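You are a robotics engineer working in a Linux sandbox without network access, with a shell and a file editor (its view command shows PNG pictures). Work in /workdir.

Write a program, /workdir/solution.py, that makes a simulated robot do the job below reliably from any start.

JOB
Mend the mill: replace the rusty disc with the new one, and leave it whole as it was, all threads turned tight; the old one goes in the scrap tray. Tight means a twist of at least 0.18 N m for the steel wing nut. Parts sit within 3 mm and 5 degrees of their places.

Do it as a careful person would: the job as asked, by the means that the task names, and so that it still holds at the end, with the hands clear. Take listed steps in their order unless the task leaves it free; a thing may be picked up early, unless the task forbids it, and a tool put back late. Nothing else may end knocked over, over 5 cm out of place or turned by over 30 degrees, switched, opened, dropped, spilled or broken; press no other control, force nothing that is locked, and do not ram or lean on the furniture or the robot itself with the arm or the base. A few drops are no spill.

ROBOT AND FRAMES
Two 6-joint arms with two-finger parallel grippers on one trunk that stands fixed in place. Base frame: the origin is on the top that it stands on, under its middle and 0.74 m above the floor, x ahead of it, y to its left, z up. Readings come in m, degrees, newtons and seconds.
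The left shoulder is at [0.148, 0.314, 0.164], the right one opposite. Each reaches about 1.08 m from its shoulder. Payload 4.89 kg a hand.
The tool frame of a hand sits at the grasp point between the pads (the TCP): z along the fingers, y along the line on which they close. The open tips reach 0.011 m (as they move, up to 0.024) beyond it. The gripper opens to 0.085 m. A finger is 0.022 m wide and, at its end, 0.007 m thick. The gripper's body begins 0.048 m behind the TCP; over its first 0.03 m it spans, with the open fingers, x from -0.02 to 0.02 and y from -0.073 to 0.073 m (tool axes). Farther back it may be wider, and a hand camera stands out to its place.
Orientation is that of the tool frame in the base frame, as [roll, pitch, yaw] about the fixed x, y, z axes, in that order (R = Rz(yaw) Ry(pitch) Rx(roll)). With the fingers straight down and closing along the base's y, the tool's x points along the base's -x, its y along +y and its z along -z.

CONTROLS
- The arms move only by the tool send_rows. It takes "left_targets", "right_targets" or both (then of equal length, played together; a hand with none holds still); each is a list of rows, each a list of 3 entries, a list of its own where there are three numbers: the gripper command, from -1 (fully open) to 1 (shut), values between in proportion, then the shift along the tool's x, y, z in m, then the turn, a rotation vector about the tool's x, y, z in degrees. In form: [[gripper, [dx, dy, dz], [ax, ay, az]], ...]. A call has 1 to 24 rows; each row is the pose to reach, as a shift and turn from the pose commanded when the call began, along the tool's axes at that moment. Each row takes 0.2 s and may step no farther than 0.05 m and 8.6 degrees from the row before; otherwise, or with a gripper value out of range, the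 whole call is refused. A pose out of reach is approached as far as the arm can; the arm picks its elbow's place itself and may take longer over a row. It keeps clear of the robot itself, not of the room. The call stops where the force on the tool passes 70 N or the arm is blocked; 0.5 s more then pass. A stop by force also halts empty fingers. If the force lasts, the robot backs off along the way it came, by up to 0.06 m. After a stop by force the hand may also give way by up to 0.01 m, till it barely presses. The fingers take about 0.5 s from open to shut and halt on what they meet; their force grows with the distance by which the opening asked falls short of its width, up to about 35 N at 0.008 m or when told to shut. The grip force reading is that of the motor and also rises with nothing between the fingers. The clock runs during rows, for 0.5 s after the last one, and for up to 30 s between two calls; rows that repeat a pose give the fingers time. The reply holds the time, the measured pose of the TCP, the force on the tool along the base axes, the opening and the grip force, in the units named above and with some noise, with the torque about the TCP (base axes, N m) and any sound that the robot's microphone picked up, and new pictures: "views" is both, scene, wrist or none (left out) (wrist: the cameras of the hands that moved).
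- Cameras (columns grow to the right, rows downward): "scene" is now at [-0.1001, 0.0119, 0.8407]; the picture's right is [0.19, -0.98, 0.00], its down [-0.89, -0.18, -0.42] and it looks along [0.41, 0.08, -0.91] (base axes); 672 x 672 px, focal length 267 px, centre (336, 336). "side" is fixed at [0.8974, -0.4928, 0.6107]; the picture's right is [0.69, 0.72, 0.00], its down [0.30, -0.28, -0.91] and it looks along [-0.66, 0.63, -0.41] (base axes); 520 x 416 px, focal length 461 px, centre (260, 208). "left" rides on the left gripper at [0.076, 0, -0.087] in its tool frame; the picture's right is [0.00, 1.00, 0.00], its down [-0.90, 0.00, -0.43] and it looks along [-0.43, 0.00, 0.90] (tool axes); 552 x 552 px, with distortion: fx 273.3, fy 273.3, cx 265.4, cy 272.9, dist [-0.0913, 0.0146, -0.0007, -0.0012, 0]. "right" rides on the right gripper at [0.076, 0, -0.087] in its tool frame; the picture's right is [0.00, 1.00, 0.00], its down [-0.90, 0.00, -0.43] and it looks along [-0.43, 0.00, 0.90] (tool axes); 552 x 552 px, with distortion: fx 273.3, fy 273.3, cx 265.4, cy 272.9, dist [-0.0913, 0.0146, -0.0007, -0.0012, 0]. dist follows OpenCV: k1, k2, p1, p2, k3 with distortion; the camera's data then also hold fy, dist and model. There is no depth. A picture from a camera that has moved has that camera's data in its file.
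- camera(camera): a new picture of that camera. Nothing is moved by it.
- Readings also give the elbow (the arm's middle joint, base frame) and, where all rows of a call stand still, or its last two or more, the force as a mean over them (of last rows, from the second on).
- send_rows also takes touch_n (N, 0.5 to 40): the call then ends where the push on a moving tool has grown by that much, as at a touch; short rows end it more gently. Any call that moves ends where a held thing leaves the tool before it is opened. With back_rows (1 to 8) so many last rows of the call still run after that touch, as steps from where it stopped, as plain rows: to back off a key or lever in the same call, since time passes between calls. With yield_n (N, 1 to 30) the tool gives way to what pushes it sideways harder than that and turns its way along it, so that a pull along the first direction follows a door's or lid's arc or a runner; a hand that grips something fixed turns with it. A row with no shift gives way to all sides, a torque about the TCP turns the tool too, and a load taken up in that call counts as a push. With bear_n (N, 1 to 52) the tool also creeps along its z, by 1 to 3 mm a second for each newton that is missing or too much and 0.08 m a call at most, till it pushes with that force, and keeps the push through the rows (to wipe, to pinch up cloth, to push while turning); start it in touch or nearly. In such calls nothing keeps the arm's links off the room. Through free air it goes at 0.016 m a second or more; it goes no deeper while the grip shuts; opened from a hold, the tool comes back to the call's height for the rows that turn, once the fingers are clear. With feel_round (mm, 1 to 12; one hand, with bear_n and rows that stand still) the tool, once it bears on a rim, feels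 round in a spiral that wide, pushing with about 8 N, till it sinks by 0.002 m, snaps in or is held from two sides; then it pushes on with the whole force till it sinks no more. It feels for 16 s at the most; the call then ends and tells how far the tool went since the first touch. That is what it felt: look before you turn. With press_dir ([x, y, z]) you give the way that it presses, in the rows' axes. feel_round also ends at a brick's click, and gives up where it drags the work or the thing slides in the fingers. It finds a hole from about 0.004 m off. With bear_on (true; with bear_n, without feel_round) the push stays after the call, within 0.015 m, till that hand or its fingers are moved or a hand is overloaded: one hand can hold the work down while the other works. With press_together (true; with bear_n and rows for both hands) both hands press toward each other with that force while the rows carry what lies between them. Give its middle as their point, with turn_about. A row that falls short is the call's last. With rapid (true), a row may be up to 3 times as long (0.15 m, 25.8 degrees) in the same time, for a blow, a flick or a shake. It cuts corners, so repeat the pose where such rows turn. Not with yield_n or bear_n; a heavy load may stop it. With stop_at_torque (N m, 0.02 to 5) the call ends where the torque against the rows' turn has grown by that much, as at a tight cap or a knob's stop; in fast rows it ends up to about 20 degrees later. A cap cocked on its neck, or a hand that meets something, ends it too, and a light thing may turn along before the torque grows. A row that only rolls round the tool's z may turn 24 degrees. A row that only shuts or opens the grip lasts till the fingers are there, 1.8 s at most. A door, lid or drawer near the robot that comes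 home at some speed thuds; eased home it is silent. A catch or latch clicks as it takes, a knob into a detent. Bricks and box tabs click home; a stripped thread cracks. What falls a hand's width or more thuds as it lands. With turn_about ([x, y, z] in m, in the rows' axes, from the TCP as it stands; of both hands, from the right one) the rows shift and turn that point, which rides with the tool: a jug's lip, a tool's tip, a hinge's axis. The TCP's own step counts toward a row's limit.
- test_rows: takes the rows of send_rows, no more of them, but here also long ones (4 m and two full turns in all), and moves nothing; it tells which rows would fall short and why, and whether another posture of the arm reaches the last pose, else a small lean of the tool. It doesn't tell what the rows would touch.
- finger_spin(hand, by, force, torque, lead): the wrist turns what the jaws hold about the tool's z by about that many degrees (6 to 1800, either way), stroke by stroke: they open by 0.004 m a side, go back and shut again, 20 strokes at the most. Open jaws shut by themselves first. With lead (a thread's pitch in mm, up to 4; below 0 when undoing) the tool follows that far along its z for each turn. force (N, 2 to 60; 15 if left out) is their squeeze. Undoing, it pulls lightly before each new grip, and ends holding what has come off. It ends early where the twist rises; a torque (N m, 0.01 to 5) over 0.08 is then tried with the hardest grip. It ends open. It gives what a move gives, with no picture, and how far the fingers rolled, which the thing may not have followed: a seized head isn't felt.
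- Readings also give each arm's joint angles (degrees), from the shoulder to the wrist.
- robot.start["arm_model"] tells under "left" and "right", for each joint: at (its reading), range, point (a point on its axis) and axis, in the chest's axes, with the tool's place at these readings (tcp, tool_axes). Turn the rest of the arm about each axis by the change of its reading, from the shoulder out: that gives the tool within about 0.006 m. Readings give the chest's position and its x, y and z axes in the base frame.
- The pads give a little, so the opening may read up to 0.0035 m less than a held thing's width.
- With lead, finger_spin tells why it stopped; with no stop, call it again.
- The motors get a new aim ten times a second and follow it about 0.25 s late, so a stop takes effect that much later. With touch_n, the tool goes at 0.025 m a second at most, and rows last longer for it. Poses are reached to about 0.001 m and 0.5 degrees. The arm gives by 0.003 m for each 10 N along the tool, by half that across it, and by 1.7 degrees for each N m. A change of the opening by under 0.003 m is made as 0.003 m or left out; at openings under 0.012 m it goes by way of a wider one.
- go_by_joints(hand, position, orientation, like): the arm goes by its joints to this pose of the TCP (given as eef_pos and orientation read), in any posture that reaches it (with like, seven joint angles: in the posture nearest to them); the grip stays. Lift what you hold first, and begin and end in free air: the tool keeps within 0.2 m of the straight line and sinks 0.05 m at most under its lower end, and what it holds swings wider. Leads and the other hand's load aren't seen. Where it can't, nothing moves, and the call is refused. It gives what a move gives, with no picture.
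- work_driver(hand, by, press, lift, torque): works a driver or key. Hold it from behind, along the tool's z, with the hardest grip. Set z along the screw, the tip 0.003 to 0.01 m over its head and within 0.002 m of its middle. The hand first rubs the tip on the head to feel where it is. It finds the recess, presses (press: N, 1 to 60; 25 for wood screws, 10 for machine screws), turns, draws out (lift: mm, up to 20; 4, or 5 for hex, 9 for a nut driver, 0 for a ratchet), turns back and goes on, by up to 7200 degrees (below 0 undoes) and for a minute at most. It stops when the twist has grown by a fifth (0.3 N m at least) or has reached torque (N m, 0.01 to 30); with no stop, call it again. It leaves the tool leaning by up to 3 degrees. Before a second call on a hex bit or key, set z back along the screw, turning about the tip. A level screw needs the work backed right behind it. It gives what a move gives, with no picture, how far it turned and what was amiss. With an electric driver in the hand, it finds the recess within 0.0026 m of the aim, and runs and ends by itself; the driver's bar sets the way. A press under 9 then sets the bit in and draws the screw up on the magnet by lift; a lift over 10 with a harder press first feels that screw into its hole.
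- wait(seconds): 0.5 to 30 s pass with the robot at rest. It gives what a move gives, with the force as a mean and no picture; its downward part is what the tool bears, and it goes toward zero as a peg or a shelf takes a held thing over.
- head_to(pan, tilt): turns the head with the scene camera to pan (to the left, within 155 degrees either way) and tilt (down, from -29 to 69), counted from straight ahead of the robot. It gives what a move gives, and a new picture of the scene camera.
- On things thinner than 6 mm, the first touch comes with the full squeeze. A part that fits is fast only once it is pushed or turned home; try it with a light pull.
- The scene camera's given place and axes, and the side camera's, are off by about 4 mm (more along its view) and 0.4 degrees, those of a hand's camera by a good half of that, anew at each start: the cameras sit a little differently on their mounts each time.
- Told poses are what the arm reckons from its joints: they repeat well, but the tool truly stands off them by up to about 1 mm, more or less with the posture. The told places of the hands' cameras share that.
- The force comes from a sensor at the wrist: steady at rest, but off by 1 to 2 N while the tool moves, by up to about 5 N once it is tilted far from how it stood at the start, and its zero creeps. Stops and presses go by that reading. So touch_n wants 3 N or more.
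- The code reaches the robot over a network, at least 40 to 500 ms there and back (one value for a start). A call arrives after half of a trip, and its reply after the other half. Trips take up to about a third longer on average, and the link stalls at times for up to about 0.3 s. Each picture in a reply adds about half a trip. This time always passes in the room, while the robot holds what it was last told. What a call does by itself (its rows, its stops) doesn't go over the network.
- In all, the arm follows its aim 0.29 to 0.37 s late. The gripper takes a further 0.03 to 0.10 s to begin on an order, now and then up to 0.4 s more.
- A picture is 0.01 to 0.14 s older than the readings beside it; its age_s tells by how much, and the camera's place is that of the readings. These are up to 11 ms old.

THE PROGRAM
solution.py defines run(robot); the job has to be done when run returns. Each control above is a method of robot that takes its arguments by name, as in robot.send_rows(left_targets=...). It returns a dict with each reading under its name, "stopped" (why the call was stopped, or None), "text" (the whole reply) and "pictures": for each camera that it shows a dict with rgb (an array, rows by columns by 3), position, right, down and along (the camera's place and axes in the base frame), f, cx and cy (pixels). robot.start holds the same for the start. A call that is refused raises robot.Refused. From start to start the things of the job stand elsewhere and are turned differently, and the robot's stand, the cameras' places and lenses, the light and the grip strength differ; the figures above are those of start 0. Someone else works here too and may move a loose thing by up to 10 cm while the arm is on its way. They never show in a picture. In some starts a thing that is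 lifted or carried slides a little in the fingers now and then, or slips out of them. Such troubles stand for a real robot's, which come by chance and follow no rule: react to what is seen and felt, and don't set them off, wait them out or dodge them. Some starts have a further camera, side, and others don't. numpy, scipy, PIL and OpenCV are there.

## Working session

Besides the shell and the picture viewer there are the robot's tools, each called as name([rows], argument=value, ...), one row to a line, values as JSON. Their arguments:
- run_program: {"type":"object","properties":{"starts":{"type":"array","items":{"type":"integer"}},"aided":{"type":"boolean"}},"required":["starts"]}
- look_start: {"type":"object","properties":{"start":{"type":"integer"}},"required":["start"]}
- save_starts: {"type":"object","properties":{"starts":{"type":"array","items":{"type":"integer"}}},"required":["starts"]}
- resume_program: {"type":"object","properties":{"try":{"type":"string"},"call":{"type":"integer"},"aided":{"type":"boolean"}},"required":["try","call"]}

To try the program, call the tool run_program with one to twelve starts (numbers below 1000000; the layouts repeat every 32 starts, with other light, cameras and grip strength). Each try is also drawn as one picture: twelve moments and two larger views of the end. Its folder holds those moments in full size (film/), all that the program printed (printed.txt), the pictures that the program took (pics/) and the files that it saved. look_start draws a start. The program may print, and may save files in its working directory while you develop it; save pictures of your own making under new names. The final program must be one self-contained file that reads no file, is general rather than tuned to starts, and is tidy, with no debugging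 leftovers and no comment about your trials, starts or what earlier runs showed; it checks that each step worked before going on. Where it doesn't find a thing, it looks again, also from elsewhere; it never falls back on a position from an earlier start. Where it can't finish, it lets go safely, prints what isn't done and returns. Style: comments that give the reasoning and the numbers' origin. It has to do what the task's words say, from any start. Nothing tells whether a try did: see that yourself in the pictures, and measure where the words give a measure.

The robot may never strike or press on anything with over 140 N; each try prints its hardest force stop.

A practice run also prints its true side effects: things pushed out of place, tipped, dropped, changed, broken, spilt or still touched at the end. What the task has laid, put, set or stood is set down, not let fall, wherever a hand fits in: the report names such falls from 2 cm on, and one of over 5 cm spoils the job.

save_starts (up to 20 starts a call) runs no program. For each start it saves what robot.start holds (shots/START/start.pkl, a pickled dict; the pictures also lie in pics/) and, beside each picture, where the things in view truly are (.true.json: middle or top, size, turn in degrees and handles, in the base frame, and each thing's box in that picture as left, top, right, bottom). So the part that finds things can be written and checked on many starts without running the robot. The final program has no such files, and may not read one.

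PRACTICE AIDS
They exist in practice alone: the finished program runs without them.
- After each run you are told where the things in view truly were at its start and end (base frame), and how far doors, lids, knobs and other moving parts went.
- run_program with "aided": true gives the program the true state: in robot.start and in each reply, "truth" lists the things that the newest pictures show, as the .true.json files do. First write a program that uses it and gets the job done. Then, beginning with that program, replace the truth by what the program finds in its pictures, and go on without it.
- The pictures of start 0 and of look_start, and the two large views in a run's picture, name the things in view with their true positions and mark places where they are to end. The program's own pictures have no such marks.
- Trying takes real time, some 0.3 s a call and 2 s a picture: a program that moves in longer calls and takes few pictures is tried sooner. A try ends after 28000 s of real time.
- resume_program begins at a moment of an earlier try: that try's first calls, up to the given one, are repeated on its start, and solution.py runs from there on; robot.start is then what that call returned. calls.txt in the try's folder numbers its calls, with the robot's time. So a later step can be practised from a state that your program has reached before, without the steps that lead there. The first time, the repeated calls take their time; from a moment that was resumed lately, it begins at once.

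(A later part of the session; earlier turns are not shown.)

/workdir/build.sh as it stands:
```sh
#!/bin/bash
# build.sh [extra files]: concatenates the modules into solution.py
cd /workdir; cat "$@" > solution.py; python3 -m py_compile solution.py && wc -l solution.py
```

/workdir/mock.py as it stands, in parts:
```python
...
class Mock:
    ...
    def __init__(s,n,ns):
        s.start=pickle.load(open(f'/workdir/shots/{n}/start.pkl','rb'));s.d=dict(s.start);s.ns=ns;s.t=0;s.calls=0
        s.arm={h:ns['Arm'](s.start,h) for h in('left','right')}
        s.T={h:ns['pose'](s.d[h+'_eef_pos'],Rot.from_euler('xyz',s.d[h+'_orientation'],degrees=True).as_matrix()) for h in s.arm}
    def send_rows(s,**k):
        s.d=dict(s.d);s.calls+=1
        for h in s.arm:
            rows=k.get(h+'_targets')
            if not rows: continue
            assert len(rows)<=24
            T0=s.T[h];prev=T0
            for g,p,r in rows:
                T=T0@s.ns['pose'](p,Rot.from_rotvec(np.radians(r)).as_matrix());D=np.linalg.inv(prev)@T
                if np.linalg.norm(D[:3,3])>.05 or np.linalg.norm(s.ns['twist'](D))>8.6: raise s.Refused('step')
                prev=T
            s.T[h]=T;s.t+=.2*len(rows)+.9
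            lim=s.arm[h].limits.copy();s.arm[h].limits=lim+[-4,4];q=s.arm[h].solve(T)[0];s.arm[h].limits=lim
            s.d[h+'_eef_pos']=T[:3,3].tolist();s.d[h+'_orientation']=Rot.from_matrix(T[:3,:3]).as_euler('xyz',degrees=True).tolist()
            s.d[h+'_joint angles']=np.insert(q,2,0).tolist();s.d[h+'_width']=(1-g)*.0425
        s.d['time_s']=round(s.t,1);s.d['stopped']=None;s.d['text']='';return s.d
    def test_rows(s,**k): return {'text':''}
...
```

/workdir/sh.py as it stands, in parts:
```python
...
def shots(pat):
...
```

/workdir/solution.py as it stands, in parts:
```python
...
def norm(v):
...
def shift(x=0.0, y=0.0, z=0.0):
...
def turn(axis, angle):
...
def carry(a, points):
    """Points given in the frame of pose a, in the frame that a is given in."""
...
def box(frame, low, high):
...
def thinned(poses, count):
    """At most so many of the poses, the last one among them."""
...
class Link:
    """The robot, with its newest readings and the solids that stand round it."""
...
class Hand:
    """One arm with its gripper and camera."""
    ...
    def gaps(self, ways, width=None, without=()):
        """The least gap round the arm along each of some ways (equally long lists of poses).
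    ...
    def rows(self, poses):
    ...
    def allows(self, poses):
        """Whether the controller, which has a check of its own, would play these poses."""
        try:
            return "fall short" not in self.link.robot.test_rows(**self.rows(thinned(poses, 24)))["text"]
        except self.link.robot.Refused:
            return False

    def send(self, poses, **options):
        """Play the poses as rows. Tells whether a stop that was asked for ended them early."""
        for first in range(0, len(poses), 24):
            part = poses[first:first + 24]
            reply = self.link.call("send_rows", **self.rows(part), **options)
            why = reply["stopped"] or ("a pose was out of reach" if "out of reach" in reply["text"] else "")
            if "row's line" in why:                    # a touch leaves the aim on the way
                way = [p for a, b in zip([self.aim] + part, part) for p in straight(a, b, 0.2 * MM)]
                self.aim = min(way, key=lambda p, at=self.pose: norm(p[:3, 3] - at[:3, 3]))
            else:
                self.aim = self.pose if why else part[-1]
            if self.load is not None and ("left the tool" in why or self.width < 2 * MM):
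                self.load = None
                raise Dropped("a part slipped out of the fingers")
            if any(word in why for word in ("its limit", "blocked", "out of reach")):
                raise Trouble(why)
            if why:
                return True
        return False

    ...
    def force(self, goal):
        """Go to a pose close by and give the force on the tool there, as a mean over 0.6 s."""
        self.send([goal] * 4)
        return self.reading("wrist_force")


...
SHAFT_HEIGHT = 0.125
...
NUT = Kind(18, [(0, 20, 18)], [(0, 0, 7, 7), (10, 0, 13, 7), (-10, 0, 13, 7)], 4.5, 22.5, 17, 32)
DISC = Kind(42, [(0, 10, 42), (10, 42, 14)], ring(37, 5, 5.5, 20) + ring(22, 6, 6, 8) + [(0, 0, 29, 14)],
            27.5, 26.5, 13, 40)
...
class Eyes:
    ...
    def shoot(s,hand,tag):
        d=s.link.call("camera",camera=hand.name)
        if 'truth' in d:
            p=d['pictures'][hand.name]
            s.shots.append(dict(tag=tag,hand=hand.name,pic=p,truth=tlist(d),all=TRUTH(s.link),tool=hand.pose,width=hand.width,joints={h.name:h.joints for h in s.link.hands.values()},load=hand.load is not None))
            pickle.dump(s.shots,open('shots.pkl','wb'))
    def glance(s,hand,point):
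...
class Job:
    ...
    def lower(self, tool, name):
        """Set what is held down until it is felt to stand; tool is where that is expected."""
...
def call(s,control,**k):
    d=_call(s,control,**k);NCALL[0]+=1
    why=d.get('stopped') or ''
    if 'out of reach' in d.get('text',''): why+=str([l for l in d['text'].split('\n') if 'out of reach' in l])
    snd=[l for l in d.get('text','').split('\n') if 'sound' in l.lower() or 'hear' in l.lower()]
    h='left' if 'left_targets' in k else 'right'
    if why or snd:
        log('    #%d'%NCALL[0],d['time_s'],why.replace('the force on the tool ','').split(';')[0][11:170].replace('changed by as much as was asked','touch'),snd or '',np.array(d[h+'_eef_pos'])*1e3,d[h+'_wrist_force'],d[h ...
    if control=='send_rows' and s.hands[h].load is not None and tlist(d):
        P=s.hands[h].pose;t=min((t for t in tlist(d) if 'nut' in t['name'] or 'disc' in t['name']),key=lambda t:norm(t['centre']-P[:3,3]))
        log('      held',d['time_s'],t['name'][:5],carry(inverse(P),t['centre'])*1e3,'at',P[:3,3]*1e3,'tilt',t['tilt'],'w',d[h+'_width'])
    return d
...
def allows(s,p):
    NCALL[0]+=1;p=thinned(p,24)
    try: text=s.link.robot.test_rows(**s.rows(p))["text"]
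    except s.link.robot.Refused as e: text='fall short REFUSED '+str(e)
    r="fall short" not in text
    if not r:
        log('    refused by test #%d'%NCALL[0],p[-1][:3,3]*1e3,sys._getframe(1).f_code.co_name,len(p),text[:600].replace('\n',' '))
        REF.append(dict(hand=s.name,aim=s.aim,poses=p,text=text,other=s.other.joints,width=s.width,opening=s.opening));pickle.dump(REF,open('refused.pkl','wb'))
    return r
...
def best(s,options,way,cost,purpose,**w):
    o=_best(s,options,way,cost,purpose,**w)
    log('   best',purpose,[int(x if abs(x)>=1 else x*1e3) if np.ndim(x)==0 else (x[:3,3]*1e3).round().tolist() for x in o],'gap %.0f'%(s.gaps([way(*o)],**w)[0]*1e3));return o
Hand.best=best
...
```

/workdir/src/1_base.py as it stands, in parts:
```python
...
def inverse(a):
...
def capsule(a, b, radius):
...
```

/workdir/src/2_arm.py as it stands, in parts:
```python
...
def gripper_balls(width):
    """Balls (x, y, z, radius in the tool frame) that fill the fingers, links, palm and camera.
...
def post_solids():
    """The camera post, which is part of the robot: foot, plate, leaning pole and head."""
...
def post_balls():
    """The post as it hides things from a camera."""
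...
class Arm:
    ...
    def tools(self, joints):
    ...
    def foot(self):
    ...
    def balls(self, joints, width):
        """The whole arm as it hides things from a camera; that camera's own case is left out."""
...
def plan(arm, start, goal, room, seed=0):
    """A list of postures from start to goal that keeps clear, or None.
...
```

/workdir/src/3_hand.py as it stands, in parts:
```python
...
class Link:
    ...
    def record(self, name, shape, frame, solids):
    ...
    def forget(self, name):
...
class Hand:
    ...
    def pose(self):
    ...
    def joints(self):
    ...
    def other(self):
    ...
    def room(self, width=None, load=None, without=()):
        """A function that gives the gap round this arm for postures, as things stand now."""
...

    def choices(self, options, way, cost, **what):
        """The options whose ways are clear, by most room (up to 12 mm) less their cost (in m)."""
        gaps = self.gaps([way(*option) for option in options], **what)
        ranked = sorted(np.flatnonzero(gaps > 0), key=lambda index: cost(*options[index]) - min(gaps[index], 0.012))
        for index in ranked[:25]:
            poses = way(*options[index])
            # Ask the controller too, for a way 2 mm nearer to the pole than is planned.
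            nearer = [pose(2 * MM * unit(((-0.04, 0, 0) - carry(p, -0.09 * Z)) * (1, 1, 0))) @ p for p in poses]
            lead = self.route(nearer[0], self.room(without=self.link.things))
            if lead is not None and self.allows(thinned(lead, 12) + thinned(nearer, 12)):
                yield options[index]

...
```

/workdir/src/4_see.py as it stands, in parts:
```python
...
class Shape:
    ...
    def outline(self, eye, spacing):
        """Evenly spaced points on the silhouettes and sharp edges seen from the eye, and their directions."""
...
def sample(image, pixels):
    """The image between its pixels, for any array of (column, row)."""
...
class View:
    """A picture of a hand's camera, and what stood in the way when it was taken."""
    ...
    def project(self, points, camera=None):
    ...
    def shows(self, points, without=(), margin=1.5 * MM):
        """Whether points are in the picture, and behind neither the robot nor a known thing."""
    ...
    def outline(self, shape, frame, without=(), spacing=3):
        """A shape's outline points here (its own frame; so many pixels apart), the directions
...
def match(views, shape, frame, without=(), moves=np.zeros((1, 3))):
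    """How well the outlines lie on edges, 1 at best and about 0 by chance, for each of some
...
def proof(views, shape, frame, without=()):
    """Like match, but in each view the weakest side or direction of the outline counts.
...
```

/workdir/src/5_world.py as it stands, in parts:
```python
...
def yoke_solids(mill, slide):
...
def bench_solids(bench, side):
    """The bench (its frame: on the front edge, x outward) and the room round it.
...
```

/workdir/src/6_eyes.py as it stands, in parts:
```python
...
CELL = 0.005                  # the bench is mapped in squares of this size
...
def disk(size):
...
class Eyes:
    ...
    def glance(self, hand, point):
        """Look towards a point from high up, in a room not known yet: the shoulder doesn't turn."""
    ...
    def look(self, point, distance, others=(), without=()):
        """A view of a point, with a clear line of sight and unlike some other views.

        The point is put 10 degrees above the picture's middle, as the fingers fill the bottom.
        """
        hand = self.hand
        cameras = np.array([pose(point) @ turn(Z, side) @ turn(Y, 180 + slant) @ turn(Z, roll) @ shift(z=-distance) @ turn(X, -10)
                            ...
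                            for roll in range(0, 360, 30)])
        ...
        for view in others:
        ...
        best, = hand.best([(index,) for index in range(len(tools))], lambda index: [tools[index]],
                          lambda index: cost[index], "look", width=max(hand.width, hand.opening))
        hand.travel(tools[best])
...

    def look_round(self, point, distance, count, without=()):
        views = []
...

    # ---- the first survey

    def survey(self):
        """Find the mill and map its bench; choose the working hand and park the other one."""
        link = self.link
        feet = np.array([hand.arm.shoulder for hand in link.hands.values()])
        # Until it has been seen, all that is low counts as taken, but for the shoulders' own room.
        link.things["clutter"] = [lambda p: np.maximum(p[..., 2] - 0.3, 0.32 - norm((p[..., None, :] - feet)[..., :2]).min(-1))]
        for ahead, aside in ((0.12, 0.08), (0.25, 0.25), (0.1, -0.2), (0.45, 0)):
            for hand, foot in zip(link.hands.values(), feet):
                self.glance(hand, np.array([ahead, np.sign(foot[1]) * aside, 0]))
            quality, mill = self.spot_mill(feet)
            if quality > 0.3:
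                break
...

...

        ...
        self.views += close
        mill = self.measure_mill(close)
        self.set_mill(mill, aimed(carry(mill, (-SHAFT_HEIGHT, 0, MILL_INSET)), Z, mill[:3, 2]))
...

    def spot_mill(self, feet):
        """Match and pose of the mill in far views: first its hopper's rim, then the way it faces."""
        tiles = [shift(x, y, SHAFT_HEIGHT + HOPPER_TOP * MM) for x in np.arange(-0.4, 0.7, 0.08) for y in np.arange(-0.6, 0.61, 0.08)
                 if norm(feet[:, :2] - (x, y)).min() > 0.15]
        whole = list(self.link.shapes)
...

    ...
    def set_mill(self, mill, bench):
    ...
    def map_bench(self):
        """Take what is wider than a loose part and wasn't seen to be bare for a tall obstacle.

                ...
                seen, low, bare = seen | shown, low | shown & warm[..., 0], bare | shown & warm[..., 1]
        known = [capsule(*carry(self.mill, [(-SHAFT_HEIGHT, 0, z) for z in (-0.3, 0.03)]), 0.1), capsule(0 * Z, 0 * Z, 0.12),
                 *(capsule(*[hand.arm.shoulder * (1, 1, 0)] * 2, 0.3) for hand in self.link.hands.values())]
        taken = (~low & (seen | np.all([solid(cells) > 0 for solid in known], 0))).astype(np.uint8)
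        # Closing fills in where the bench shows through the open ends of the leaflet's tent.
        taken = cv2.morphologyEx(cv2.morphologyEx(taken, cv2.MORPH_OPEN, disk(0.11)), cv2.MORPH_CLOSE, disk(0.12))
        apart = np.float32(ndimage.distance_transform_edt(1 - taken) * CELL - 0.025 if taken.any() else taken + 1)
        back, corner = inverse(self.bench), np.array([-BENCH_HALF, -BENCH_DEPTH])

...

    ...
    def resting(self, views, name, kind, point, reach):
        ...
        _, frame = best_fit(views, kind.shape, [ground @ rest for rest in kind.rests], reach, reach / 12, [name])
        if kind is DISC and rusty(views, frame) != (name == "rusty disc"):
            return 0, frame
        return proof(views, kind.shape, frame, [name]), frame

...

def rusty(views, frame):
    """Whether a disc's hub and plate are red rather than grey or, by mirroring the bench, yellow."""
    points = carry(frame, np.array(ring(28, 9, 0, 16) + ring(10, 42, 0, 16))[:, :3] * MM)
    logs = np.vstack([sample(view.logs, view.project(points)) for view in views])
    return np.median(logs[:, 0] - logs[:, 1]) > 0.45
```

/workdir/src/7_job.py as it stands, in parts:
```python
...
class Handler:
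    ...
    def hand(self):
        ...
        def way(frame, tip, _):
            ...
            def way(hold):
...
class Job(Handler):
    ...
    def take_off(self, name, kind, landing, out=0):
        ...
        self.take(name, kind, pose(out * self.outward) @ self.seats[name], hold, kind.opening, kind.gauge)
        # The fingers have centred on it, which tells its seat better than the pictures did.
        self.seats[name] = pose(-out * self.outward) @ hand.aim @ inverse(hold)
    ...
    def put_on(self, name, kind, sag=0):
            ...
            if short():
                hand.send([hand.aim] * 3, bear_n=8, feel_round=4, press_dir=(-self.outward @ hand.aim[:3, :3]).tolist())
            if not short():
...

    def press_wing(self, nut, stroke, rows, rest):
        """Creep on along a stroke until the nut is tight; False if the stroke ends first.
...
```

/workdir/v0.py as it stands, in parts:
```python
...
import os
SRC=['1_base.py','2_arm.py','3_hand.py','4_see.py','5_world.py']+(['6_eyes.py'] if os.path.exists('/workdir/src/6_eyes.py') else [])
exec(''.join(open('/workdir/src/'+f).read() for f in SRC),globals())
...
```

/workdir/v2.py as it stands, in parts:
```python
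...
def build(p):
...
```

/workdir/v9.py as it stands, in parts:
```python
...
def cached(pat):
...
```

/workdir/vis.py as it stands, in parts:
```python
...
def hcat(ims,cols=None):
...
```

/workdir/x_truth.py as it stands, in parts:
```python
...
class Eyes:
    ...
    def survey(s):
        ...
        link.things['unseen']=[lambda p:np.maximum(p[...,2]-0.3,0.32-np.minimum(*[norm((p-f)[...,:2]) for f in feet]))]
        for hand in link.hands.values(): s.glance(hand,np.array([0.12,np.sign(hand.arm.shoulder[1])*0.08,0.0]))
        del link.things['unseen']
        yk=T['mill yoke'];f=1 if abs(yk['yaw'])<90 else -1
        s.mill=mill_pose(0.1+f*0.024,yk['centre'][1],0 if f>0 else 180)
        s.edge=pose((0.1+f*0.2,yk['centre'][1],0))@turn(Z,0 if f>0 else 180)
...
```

```bash
cd /workdir; sed -i 's/return np.median(logs\[:, 0\] - logs\[:, 1\]) > 0.45/return np.median(logs[:, 0] - logs[:, 1]) > 0.36        # rust gives about 0.5, steel 0.1/' src/6_eyes.py
cp x_log.py old/x_log_030.py
cat > x_log.py <<'E'
# development logging (never part of the final file)
import traceback,time,pickle,sys
np.set_printoptions(precision=1,suppress=True,linewidth=200)
LOGF=open('log.txt','w')
def log(*a): print(*a,file=LOGF,flush=True)
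def tlist(d):
    t=d.get('truth') or []
    return t.get('things',[]) if isinstance(t,dict) else t
def tshow(d,keys=('nut','disc','yoke')):
    return ' '.join('%s%s/%s'%(x['name'].split()[-1][0] if 'disc' not in x['name'] else x['name'][0].upper(),[round(v*1e3) for v in x['centre']],x.get('tilt')) for x in tlist(d) if any(k in x['name'] for k in keys)).replace(', ',',')
_call=Link.call
NCALL=[0]
def call(s,control,**k):
    d=_call(s,control,**k);NCALL[0]+=1
    why=d.get('stopped') or ''
    if 'out of reach' in d.get('text',''): why+=str([l for l in d['text'].split('\n') if 'out of reach' in l])
    snd=[l for l in d.get('text','').split('\n') if 'sound' in l.lower() or 'hear' in l.lower()]
    h='left' if 'left_targets' in k else 'right'
    if 'feel_round' in k: log('    FEEL',[l for l in d['text'].split('\n') if 'feel' in l or 'felt' in l or 'touch' in l])
    if (why or snd) and control=='send_rows':
        log('    #%d'%NCALL[0],d['time_s'],why.replace('the force on the tool ','').split(';')[0][:170].replace('changed by as much as was asked','touch').replace(' (%s hand)'%h,''),snd or '',np.array(d[h+'_eef_pos'])*1e3,d[h+'_wrist_force'],d[h+'_width'])
    return d
Link.call=call
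def allows(s,p):
    NCALL[0]+=1;p=thinned(p,24)
    try: text=s.link.robot.test_rows(**s.rows(p))["text"]
    except s.link.robot.Refused as e: text='fall short REFUSED '+str(e)
    r="fall short" not in text
    if not r: log('    refused #%d'%NCALL[0],p[-1][:3,3]*1e3,sys._getframe(1).f_code.co_name,text[:120].replace('\n',' '))
    return r
Hand.allows=allows
def short(x):
    if isinstance(x,np.ndarray) and x.shape==(4,4): return '<%s up%.2f y%.0f>'%((x[:3,3]*1e3).round(1),x[2,2],np.degrees(np.arctan2(x[1,0],x[0,0])))
    if isinstance(x,(tuple,list)): return '('+','.join(map(short,x[:4]))+')'
    if isinstance(x,(float,np.floating)): return '%.3g'%x
    return str(x) if isinstance(x,(str,int,np.integer,bool,np.bool_,type(None))) else '.'
def wrap(cls,name,truth=True):
    f=getattr(cls,name)
    def g(s,*a,**k):
        t=time.process_time();r=f(s,*a,**k);d=s.link.latest;h=getattr(s,'hand',None)
        log('  ',name,[x for x in a if isinstance(x,(str,int))],'->',short(r),'#%d'%NCALL[0],d['time_s'],'cpu%.0f'%(time.process_time()-t),*(['w %.1f'%(h.width*1e3),tshow(d)] if truth else []));return r
    setattr(cls,name,g)
for n in('clasp','let_go'): wrap(Handler,n)
for n in('press_wing','tighten'): wrap(Job,n,False)
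for n in('spot','spot_mill','measure_mill'): wrap(Eyes,n,False)
wrap(Handler,'landing',False)
def truth_error(s,kind,f):
    c=carry(f,kind.shape.middle);T=[np.array(t.get('centre') or t['top']) for t in tlist(s.link.latest) if {id(NUT):'nut',id(DISC):'disc',id(TRAY):'nix'}[id(kind)] in t['name']]
    return min(((c-t)*1e3 for t in T),key=lambda v:norm(v[:2]),default=None)
_find=Eyes.find
def find(s,name,kind):
    n=len(SHOTS);f=_find(s,name,kind);log('   find',name,short(f),'err',truth_error(s,kind,f),'views',len(SHOTS)-n,'proof %.2f'%proof([LAST[0]],kind.shape,f,[name]),'#%d'%NCALL[0],s.link.latest['time_s']);return f
Eyes.find=find
_on=Eyes.on_axis
def on_axis(s,name,kind,home,far):
    n=len(SHOTS);r=_on(s,name,kind,home,far)
    if len(SHOTS)>n: log('   on_axis',name,short(r),'views',len(SHOTS)-n,'match %.2f'%match([LAST[0]],kind.shape,home@shift(z=r[0])@turn(Z,r[1]),[name])[0] if r else '','#%d'%NCALL[0],tshow(s.link.latest))
    return r
Eyes.on_axis=on_axis
SHOTS=[];LAST=[None];SHOTF=open('shots.pk','wb')
_shoot=Eyes.shoot
def shoot(s,hand):
    v=LAST[0]=_shoot(s,hand);d=s.link.latest;f=sys._getframe(1)
    while f.f_code.co_name in('look','look_round'): f=f.f_back
    SHOTS.append(0);pic=dict(d['pictures'][hand.name]);pic['rgb']=cv2.imencode('.png',pic['rgb'])[1]
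    pickle.dump(dict(tag=f.f_code.co_name+' '+str(f.f_locals.get('name','')),call=NCALL[0],hand=hand.name,pic=pic,truth=tlist(d),tool=hand.pose,width=hand.width,mount=hand.mount_error,mill=s.mill,bench=s.bench,frames={k:x[1] for k,x in s.link.shapes.items()},joints={h.name:h.joints for h in s.link.hands.values()}),SHOTF);SHOTF.flush()
    return v
Eyes.shoot=shoot
_best=Hand.best
def best(s,options,way,cost,purpose,**w):
    o=_best(s,options,way,cost,purpose,**w)
    if purpose!='look' and 'park' not in purpose: log('   best',purpose,short(o),'gap %.0f'%(s.gaps([way(*o)],**w)[0]*1e3))
    return o
Hand.best=best
_persist=Job.persist
def persist(s,step):
    def logged():
        try: step()
        except Exception as e:
            log('FAIL',repr(e),'#%d'%NCALL[0],s.link.latest['time_s'],' < '.join(f.name for f in traceback.extract_tb(e.__traceback__)[::-1]),tshow(s.link.latest));raise
    r=_persist(s,logged);log('DONE' if r else 'GAVE UP',getattr(step,'func',step).__name__,'#%d'%NCALL[0],s.link.latest['time_s'],'cpu %.0f'%time.process_time(),tshow(s.link.latest));return r
Job.persist=persist
E
./build.sh src/*.py x_log.py; python3 -m pyflakes solution.py 2>&1 | head
```

```text
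1842 solution.py
python3.13: No module named pyflakes
```

run_program(starts=[13], aided=true)

```text
start 13: the program ran to its end; ended at 298 s after 61 calls; force stops 0; side effects: none; picture: runs/031_start13/film.png
truly, at the start (base frame, m): new disc middle [0.228, -0.031, 0.021], turned 177.0 degrees; mill yoke middle [0.092, 0.1, 0.124], turned 180.0 degrees; steel wing nut middle [0.066, 0.04, 0.125], turned 177.0 degrees; steel wing nut middle [0.066, 0.16, 0.125], turned 177.0 degrees; rusty disc middle [0.108, 0.1, 0.124], turned 0.0 degrees; nix scrap top [0.046, 0.236, 0.004], turned -51.0 degrees; leaflet middle [0.459, 0.321, 0.133], turned -96.0 degrees
truly, at the end (base frame, m): new disc middle [0.228, -0.031, 0.021], turned 177.0 degrees; mill yoke middle [0.092, 0.1, 0.124], turned 180.0 degrees; steel wing nut middle [0.066, 0.04, 0.125], turned 177.0 degrees; steel wing nut middle [0.066, 0.16, 0.125], turned 177.0 degrees; rusty disc middle [0.108, 0.1, 0.124], turned 0.0 degrees; nix scrap top [0.046, 0.236, 0.004], turned -51.0 degrees; scrap tray middle [0.046, 0.236, 0.015], turned -51.0 degrees; hand mill crank middle [0.315, 0.099, 0.053], turned to 0.0 degrees (shut 0.0, open 360.0)
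truly, parts that move: hand mill crank turns from 0 (shut) to 360 (open) degrees: 0 at the start, 0 to 0 on the way, 0 at the end
Trouble: no free way was found for the right arm.
Trouble: no free way was found for the right arm.
Trouble: no free way was found for the right arm.
Trouble: no free way was found for the right arm.
Trouble: no free way was found for the right arm.
Not done: find the mill, the new disc and the tray; stand the new disc ready; take off the first nut; take off the second nut; draw the yoke back; lay the rusty disc in the tray; put the new disc on the shaft; push the yoke home; screw the first nut on tight; screw the second nut on tight.
```

```bash
cd /workdir; cut -c1-260 runs/031_start13/log.txt | head -50; cat > sh2.py <<'E'
import pickle,glob,sys,numpy as np,cv2,vis
from PIL import Image,ImageDraw
def load(run):
    f=open(f'/workdir/runs/{run}/shots.pk','rb');L=[]
    while True:
        try: s=pickle.load(f)
        except EOFError: return L
        s['pic']['rgb']=cv2.imdecode(s['pic']['rgb'],1);s['k']=len(L);L.append(s)
if __name__=='__main__':
    L=load(sys.argv[1]);a,b=map(int,sys.argv[2].split(':'));w=int(sys.argv[4]) if len(sys.argv)>4 else 300;ims=[]
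    for s in L[a:b]:
        I=Image.fromarray(s['pic']['rgb']).resize((w,w));ImageDraw.Draw(I).text((3,3),f"{s['k']} #{s['call']} {s['tag']}",fill=(0,255,255));ims.append(I)
    print(len(L));vis.hcat(ims,int(sys.argv[3]) if len(sys.argv)>3 else 5).save('/tmp/s.png')
E
python3 sh2.py 031_start13 0:15
```

```text
   spot_mill [] -> (0.469,<[ 77.3  99.7 125. ] up0.00 y0>) #6 5.9 cpu3
   measure_mill [] -> <[ 76.2  98.9 125. ] up0.00 y0> #35 50.0 cpu3
   spot ['tray'] -> (0.201,<[  90.4 -287.6    0. ] up1.00 y80>) #35 50.0 cpu2
FAIL NoRoom('no free way was found for the right arm') #36 50.0 travel < look < look_round < find < find < prepare < logged N[228,-31,21]/0 y[92,100,124]/90 n[66,40,125]/90 n[66,160,125]/90 R[108,100,124]/90
   spot_mill [] -> (0.538,<[ 76.2  99.  125. ] up0.00 y0>) #38 50.0 cpu15
FAIL NoRoom('no free way was found for the right arm') #42 104.9 travel < look < survey < prepare < logged N[228,-31,21]/0 y[92,100,124]/90 n[66,40,125]/90 n[66,160,125]/90 R[108,100,124]/90
   spot_mill [] -> (0.534,<[ 76.2  99.  125. ] up0.00 y0>) #44 104.9 cpu18
FAIL NoRoom('no free way was found for the right arm') #48 156.9 travel < look < survey < prepare < logged N[228,-31,21]/0 y[92,100,124]/90 n[66,40,125]/90 n[66,160,125]/90 R[108,100,124]/90
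   spot_mill [] -> (0.533,<[ 76.2  99.1 125. ] up0.00 y0>) #50 156.9 cpu19
FAIL NoRoom('no free way was found for the right arm') #54 210.6 travel < look < survey < prepare < logged N[228,-31,21]/0 y[92,100,124]/90 n[66,40,125]/90 n[66,160,125]/90 R[108,100,124]/90
   spot_mill [] -> (0.532,<[ 76.3  99.1 125. ] up0.00 y0>) #56 210.6 cpu22
FAIL NoRoom('no free way was found for the right arm') #60 267.7 travel < look < survey < prepare < logged N[228,-31,21]/0 y[92,100,124]/90 n[66,40,125]/90 n[66,160,125]/90 R[108,100,124]/90
GAVE UP prepare #60 267.7 cpu 322 N[228,-31,21]/0 y[92,100,124]/90 n[66,40,125]/90 n[66,160,125]/90 R[108,100,124]/90
15
```

View /tmp/s.png

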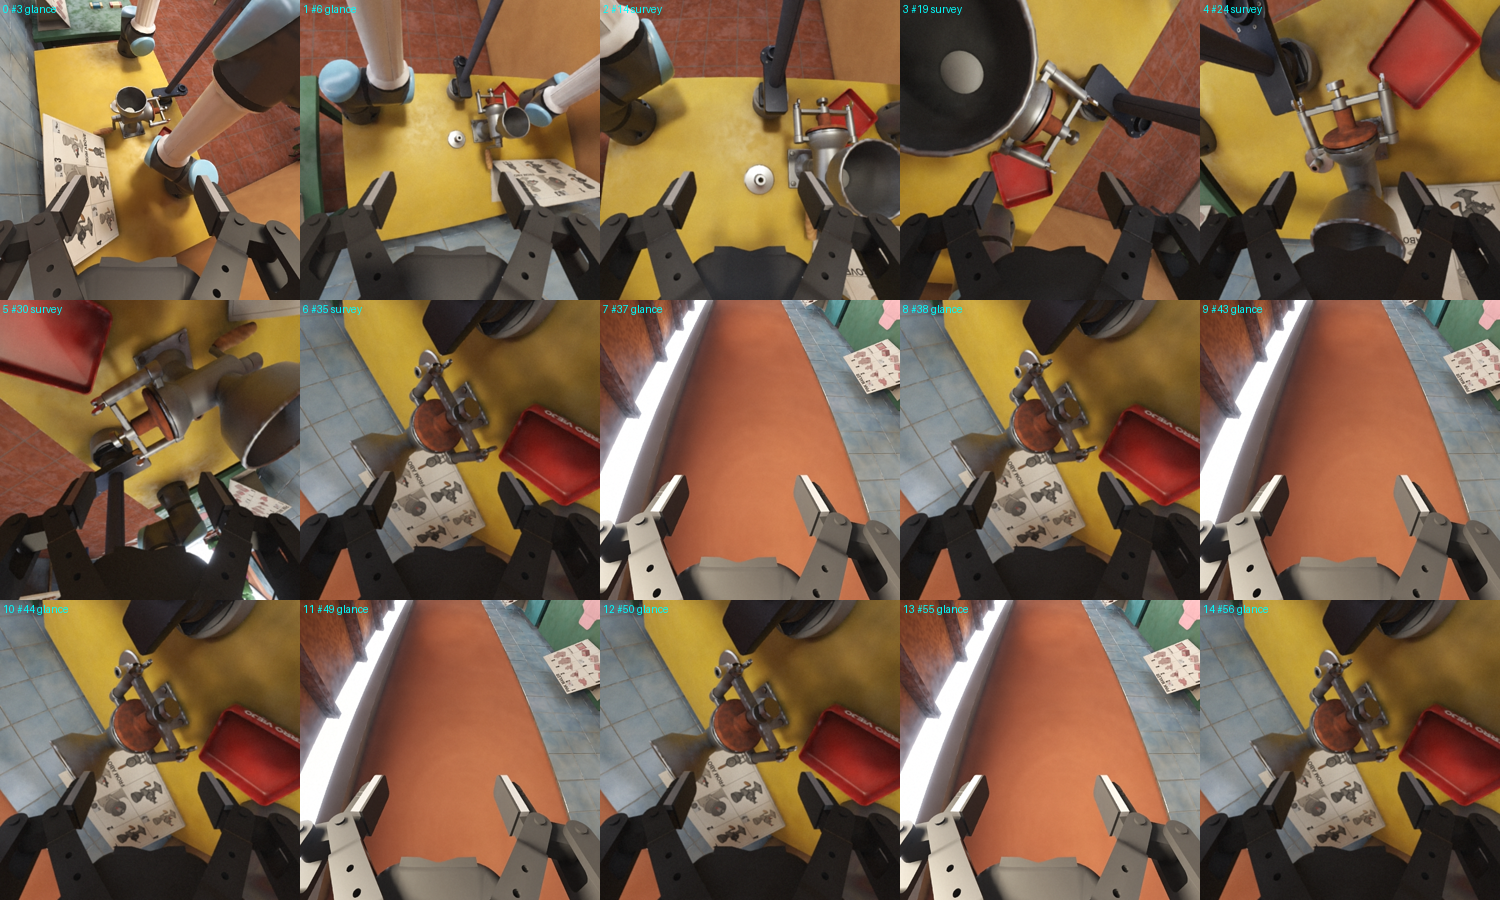

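```bash
cd /workdir; cat > h.py <<'E'
# offline: rebuild the program's state at a recorded picture, on a kinematic mock
import sys,time,glob,types,numpy as np,mock,sh2,vis
from PIL import Image,ImageDraw
np.set_printoptions(precision=2,suppress=True,linewidth=200)
exec(''.join(open(f).read() for f in sorted(glob.glob('/workdir/src/*.py'))),globals())
def put(m,joints,width=None):
    for h,q in joints.items():
        T=m.T[h]=m.arm[h].tools(q)[0];m.d[h+'_eef_pos']=T[:3,3].tolist();m.d[h+'_orientation']=Rotation.from_matrix(T[:3,:3]).as_euler('xyz',degrees=True).tolist()
        m.d[h+'_joint angles']=np.insert(q,2,0).tolist()
def view_of(job,s):
    H=job.link.hands;robot=np.vstack([post_balls(),*(h.arm.balls(s['joints'][n],s['width'] if n==s['hand'] else .085) for n,h in H.items())])
    v=View(H[s['hand']],s['pic'],robot,job.link.shapes);v.rgb=s['pic']['rgb'];return v
def rebuild(run,k,L=None):
    L=L or sh2.load(run);s=L[k];m=mock.Mock(3,globals());put(m,s['joints']);m.d[s['hand']+'_width']=s['width'];m.start=m.d
    job=Job(m);e=job.eyes;link=job.link;e.hand=link.hands[L[2]['hand']];e.hand.opening=s['width'];t=s if k>6 or len(L)<8 else L[7]
    e.hand.mount_error=next(x['mount'] for x in L[max(k,7):]+[s] if x['hand']==e.hand.name)
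    e.set_mill(t['mill'],t['bench']);e.views=[view_of(job,x) for x in L[:7]]
    link.things['room']=bench_solids(e.bench,np.sign(e.hand.arm.shoulder@e.bench[:3,1]));link.over_bench=box(e.bench,(-BENCH_DEPTH,-BENCH_HALF,-1),(0,BENCH_HALF,2));e.map_bench()
    if 'rusty disc' not in s['frames']: link.forget('rusty disc')
    for n,f in s['frames'].items():
        if n=='yoke': job.slide=(inverse(e.mill)@f)[2,3];link.record('yoke',YOKE,f,yoke_solids(e.mill,job.slide))
        elif n!='mill': (NUT if 'nut' in n else DISC if 'disc' in n else TRAY).record(link,n,f)
    return job,L
def why(hand,q,**k):
    b=gripper_balls(hand.width);r={n:hand.arm.room(q,b,[],s)[0] for n,s in hand.link.things.items()}
    r.update(post=hand.arm.room(q,b,post_solids(),[])[0],other=hand.arm.room(q,b,hand.other.solids,[])[0],own=hand.arm.room(q,b,[],[])[0])
    return {n:int(v*1e3) for n,v in sorted(r.items(),key=lambda x:x[1])[:4]}
def overlay(view,items,box=None,z=2):
    I=Image.fromarray(view.rgb);box=box or (0,0,552,552)
    I=I.crop(box).resize((int((box[2]-box[0])*z),int((box[3]-box[1])*z)),Image.BICUBIC);d=ImageDraw.Draw(I)
    for shape,frame,wo in items:
        p,a,_=view.outline(shape,frame,wo)
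        for u,v in (view.project(carry(frame,p))-box[:2])*z: d.ellipse([u-1,v-1,u+1,v+1],fill=(0,255,255))
    return I
def around(view,p,r):
    u,v=view.project(np.array(p)).astype(int);return (u-r,v-r,u+r,v+r)
E
cat > t.py <<'E'
from h import *
job,L=rebuild('031_start13',6);h=job.hand
for s in L[2:7]: print(s['tool'][:3,3],s['tool'][:3,2],s['joints']['right'].round(),why(h,s['joints']['right']))
for k in(5,4,2):
    t=time.time();w=plan(h.arm,h.joints,L[k]['joints']['right'],h.room());print(k,None if w is None else len(w),time.time()-t)
E
python3 t.py
```

```text
[ 0.23 -0.07  0.31] [-0.58 -0.01 -0.81] [32. -4. 99. 63. 72. 27.] {'clutter': -7, 'mill': 84, 'room': 92, 'post': 185}
[0.12 0.14 0.24] [-0.21 -0.23 -0.95] [ 67.  18.  82.  83.  84. -56.] {'clutter': -68, 'mill': 22, 'rusty disc': 74, 'room': 79}
[0.13 0.12 0.25] [-0.01 -0.18 -0.98] [70. 12. 90. 92. 93. 86.] {'clutter': -75, 'mill': 36, 'room': 77, 'rusty disc': 78}
[0.08 0.14 0.24] [ 0.13 -0.41 -0.9 ] [  79.   23.   76.   75.  102. -161.] {'clutter': -87, 'mill': 38, 'room': 73, 'rusty disc': 79}
[0.03 0.14 0.21] [ 0.72 -0.23 -0.66] [ 97.  25.  85.  85. 133.  53.] {'clutter': -86, 'post': 24, 'room': 59, 'yoke': 66}
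5 None 3.964017629623413
4 None 3.8217177391052246
2 None 4.2081639766693115
```

```bash
cd /workdir; cat >> h.py <<'E'
def map_picture(e,z=3):
    cells=e.cells();out=[]
    for view in e.views:
        shown=view.shows(cells.reshape(-1,3),margin=.008).reshape(cells.shape[:2]);rgb=sample(view.rgb,view.project(cells))*shown[...,None];out.append(rgb)
    c=e.link.things['clutter'][0](cells+.1*Z);out.append(np.dstack([(c<-.024)*255,(c<0)*128,0*c]).astype(np.uint8))
    return [Image.fromarray(o.astype(np.uint8)).resize((240*z//2,140*z//2)) for o in out]
E
cat > t.py <<'E'
from h import *
job,L=rebuild('031_start13',6);vis.hcat(map_picture(job.eyes,4),3).save('/tmp/s.png')
E
python3 t.py
```

```text
(no output)
```

View /tmp/s.png

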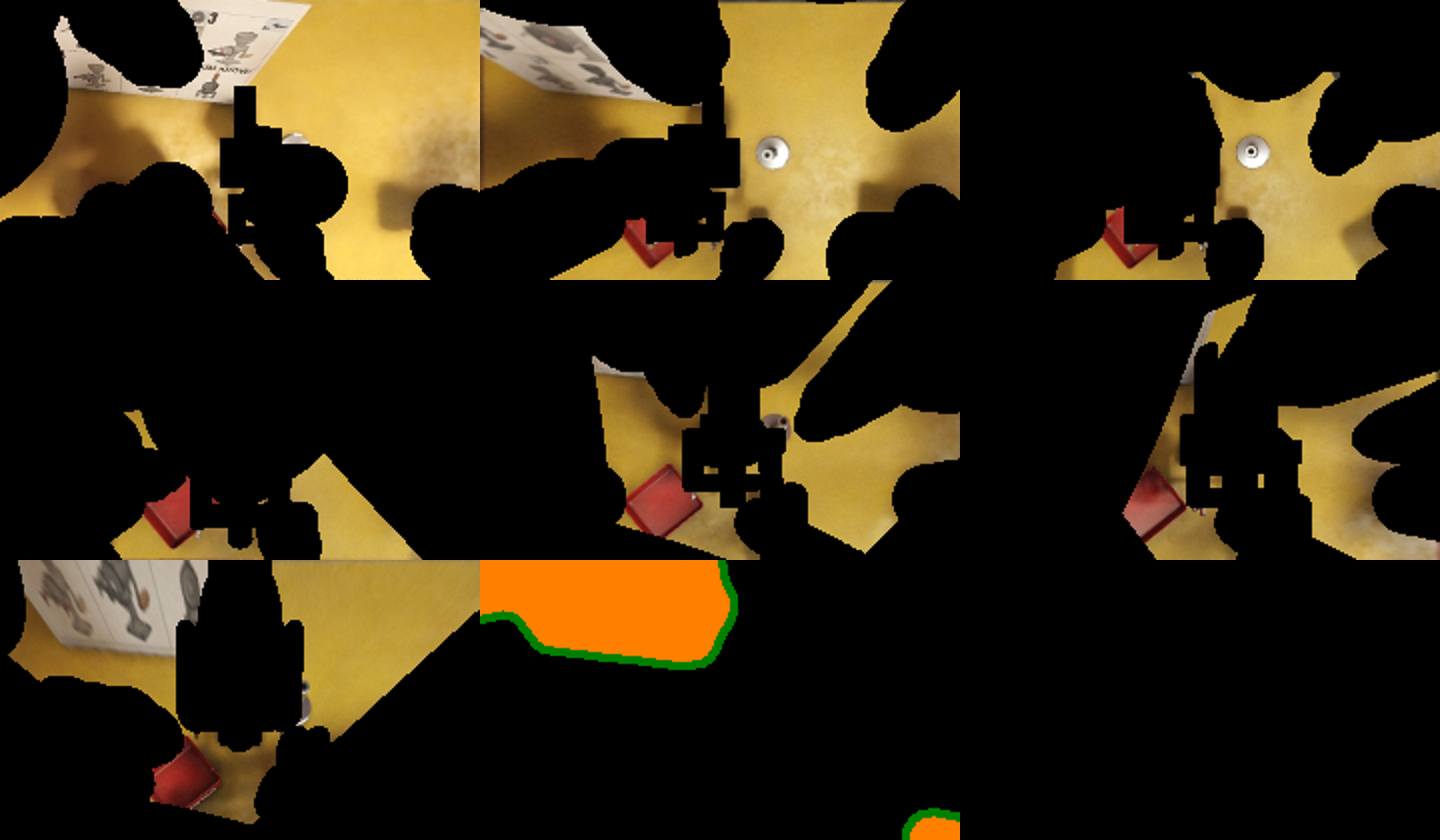

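```bash
cd /workdir; cat > ed.py <<'E'
def edit(f,*pairs):
    f='/workdir/src/'+f;s=open(f).read()
    for a,b in pairs:
        assert s.count(a)==1,(f,a,s.count(a))
        s=s.replace(a,b)
    open(f,'w').write(s)
def cut(f,a,b,new=''):
    f='/workdir/src/'+f;s=open(f).read();i=s.index(a);j=s.index(b,i) if b else len(s);open(f,'w').write(s[:i]+new+s[j:])
E
python3 - <<'E'
from ed import *
edit('6_eyes.py',
('''        taken = (~low & (seen | np.all([solid(cells) > 0 for solid in known], 0))).astype(np.uint8)
''','''        taken = ~low & (seen | np.all([solid(cells) > 0 for solid in known], 0)) & (self.hand_reach(cells) > 0.16)
'''.replace('self.hand_reach(cells)','from_shoulders(self.link, cells)')),
('''        taken = cv2.morphologyEx(cv2.morphologyEx(taken, cv2.MORPH_OPEN, disk(0.11)), cv2.MORPH_CLOSE, disk(0.12))
''','''        taken = cv2.morphologyEx(np.uint8(taken), cv2.MORPH_OPEN, disk(0.11), borderValue=0)
        taken = cv2.morphologyEx(taken, cv2.MORPH_CLOSE, disk(0.12))
'''),
('''        known = [capsule(*carry(self.mill, [(-SHAFT_HEIGHT, 0, z) for z in (-0.3, 0.03)]), 0.1), capsule(0 * Z, 0 * Z, 0.12),
                 *(capsule(*[hand.arm.shoulder * (1, 1, 0)] * 2, 0.3) for hand in self.link.hands.values())]
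        taken = ~low & (seen | np.all([solid(cells) > 0 for solid in known], 0)) & (from_shoulders(self.link, cells) > 0.16)
''','''        # What mill, post and shoulders hide is their own room.
        under_mill = capsule(*carry(self.mill, [(-SHAFT_HEIGHT, 0, z) for z in (-0.3, 0.03)]), 0.1)
        unknown = (under_mill(cells) > 0) & (norm(cells) > 0.12) & (self.from_shoulders(cells) > 0.3)
        taken = ~low & (seen | unknown) & (self.from_shoulders(cells) > 0.16)
'''),
('''    # ---- the first survey

''','''    # ---- the first survey

    def from_shoulders(self, points):
        return np.min([norm((points - hand.arm.shoulder)[..., :2]) for hand in self.link.hands.values()], 0)

'''),
('''        feet = np.array([hand.arm.shoulder for hand in link.hands.values()])
''',''),
('''[lambda p: np.maximum(p[..., 2] - 0.3, 0.32 - norm((p[..., None, :] - feet)[..., :2]).min(-1))]''','''[lambda points: np.maximum(points[..., 2] - 0.3, 0.32 - self.from_shoulders(points))]'''),
('''            for hand, foot in zip(link.hands.values(), feet):
                self.glance(hand, np.array([ahead, np.sign(foot[1]) * aside, 0]))
            quality, mill = self.spot_mill(feet)
            if quality > 0.3:''','''            for hand in link.hands.values():
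                self.glance(hand, np.array([ahead, np.sign(hand.arm.shoulder[1]) * aside, 0]))
            quality, mill = self.spot_mill()
            if quality > SURE:'''),
('def spot_mill(self, feet):','def spot_mill(self):'),
('if norm(feet[:, :2] - (x, y)).min() > 0.15]','if self.from_shoulders(np.array([x, y, 0])) > 0.15]'),
('''lambda index: cost[index], "look", width=max(hand.width, hand.opening))''','''lambda index: cost[index], "look", enough=0.03, width=max(hand.width, hand.opening))'''),
('''        if kind is DISC and rusty(views, frame) != (name == "rusty disc"):
''','''        if kind is not NUT and red(views, frame) == (name == "new disc"):
'''),
('''def rusty(views, frame):
    """Whether a disc's hub and plate are red rather than grey or, by mirroring the bench, yellow."""''','''def red(views, frame):
    """Whether a disc, or the tray's floor, is red rather than grey or yellow like the bench."""'''))
edit('3_hand.py',('def choices(self, options, way, cost, **what):','def choices(self, options, way, cost, enough=0.012, **what):'),
('by most room (up to 12 mm) less their cost (in m)','by most room (up to enough) less their cost (in m)'),('min(gaps[index], 0.012))','min(gaps[index], enough))'))
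E
sed -i 's/spot_mill(feet)/spot_mill()/' v6.py; sed -i "s/log('   best',purpose,short(o),'gap %.0f'%(s.gaps(\[way(\*o)\],\*\*w)/log('   best',purpose,short(o),'gap %.0f'%(s.gaps([way(*o)],**w)/" x_log.py
cat > t.py <<'E'
from v9 import *
ims=[]
for name,S,e,close in cached('0[23][90]_*'):
    cells=e.cells();c=e.link.things['clutter'][0](cells+.1*Z);I=Image.fromarray(np.dstack([(c<-.024)*255,(c<0)*128,0*c+60]).astype(np.uint8));d=ImageDraw.Draw(I)
    l=S[0]['all']['leaflet'];P=carry(inverse(e.bench)@pose((*l['centre'][:2],0))@turn(Z,l['yaw']),[(-.22,-.105,0),(.22,-.105,0),(.22,.105,0),(-.22,.105,0)])
    d.polygon([((p[1]+.6)/CELL,(p[0]+.7)/CELL) for p in P],outline=(255,255,255));d.text((2,128),name);ims.append(I)
vis.hcat(ims,6).save('/tmp/s.png')
E
python3 t.py; ./build.sh src/*.py x_log.py
```

```text
1846 solution.py
```

View /tmp/s.png

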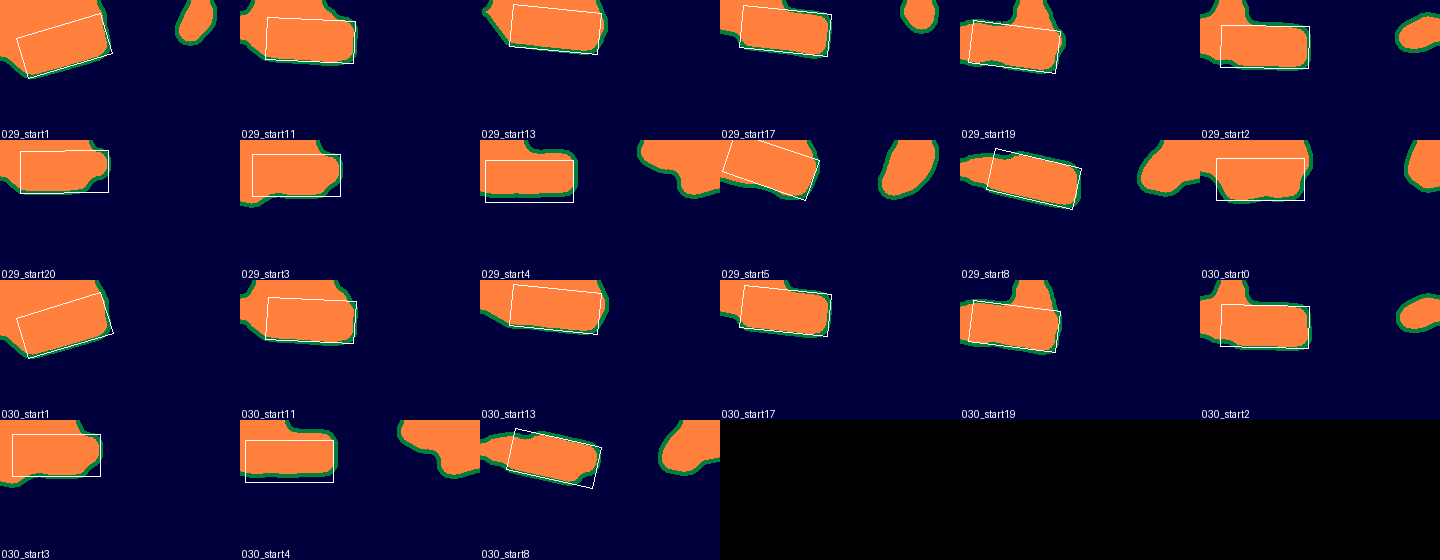

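run_program(starts=[13], aided=true)

```text
start 13: the program crashed; ended at 138 s after 82 calls; force stops 0; side effects: none; picture: runs/032_start13/film.png
truly, at the start (base frame, m): new disc middle [0.228, -0.031, 0.021], turned 177.0 degrees; mill yoke middle [0.092, 0.1, 0.124], turned 180.0 degrees; steel wing nut middle [0.066, 0.04, 0.125], turned 177.0 degrees; steel wing nut middle [0.066, 0.16, 0.125], turned 177.0 degrees; rusty disc middle [0.108, 0.1, 0.124], turned 0.0 degrees; nix scrap top [0.046, 0.236, 0.004], turned -51.0 degrees; leaflet middle [0.459, 0.321, 0.133], turned -96.0 degrees
truly, at the end (base frame, m): new disc middle [-0.004, -0.12, 0.021], turned -3.0 degrees; mill yoke middle [0.092, 0.1, 0.124], turned 180.0 degrees; steel wing nut middle [0.066, 0.04, 0.125], turned 177.0 degrees; steel wing nut middle [0.066, 0.16, 0.125], turned 177.0 degrees; rusty disc middle [0.108, 0.1, 0.124], turned 0.0 degrees; nix scrap top [0.046, 0.236, 0.004], turned -51.0 degrees; scrap tray middle [0.046, 0.236, 0.015], turned -51.0 degrees; hand mill crank middle [0.315, 0.099, 0.053], turned to 0.0 degrees (shut 0.0, open 360.0)
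truly, parts that move: hand mill crank turns from 0 (shut) to 360 (open) degrees: 0 at the start, 0 to 0 on the way, 0 at the end
Traceback (most recent call last):
  File "solution.py", line 1761, in run
    while steps and job.persist(steps[0][1]):
                    ~~~~~~~~~~~^^^^^^^^^^^^^
  File "solution.py", line 1845, in persist
    r=_persist(s,logged);log('DONE' if r else 'GAVE UP',getattr(step,'func',step).__name__,'#%d'%NCALL[0],s.link.latest['time_s'],'cpu %.0f'%time.process_time(),tshow(s.link.latest));return r
  File "solution.py", line 1738, in persist
    step()
    ~~~~^^
  File "solution.py", line 1842, in logged
    try: step()
         ~~~~^^
  File "solution.py", line 1617, in undo_nut
    self.remove_nut(name)
    ~~~~~~~~~~~~~~~^^^^^^
  File "solution.py", line 1610, in remove_nut
    seen = self.eyes.on_axis(name, NUT, self.on_mill(NUTS[name], 0), 0.013)
  File "solution.py", line 1820, in on_axis
    n=len(SHOTS);r=_on(s,name,kind,home,far)
                   ~~~^^^^^^^^^^^^^^^^^^^^^^
  File "solution.py", line 1264, in on_axis
    outs, angles, views = np.arange(-MM, farthest, MM), range(0, kind.period, 10), []
                                                                 ^^^^^^^^^^^
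AttributeError: 'Part' object has no attribute 'period'
```

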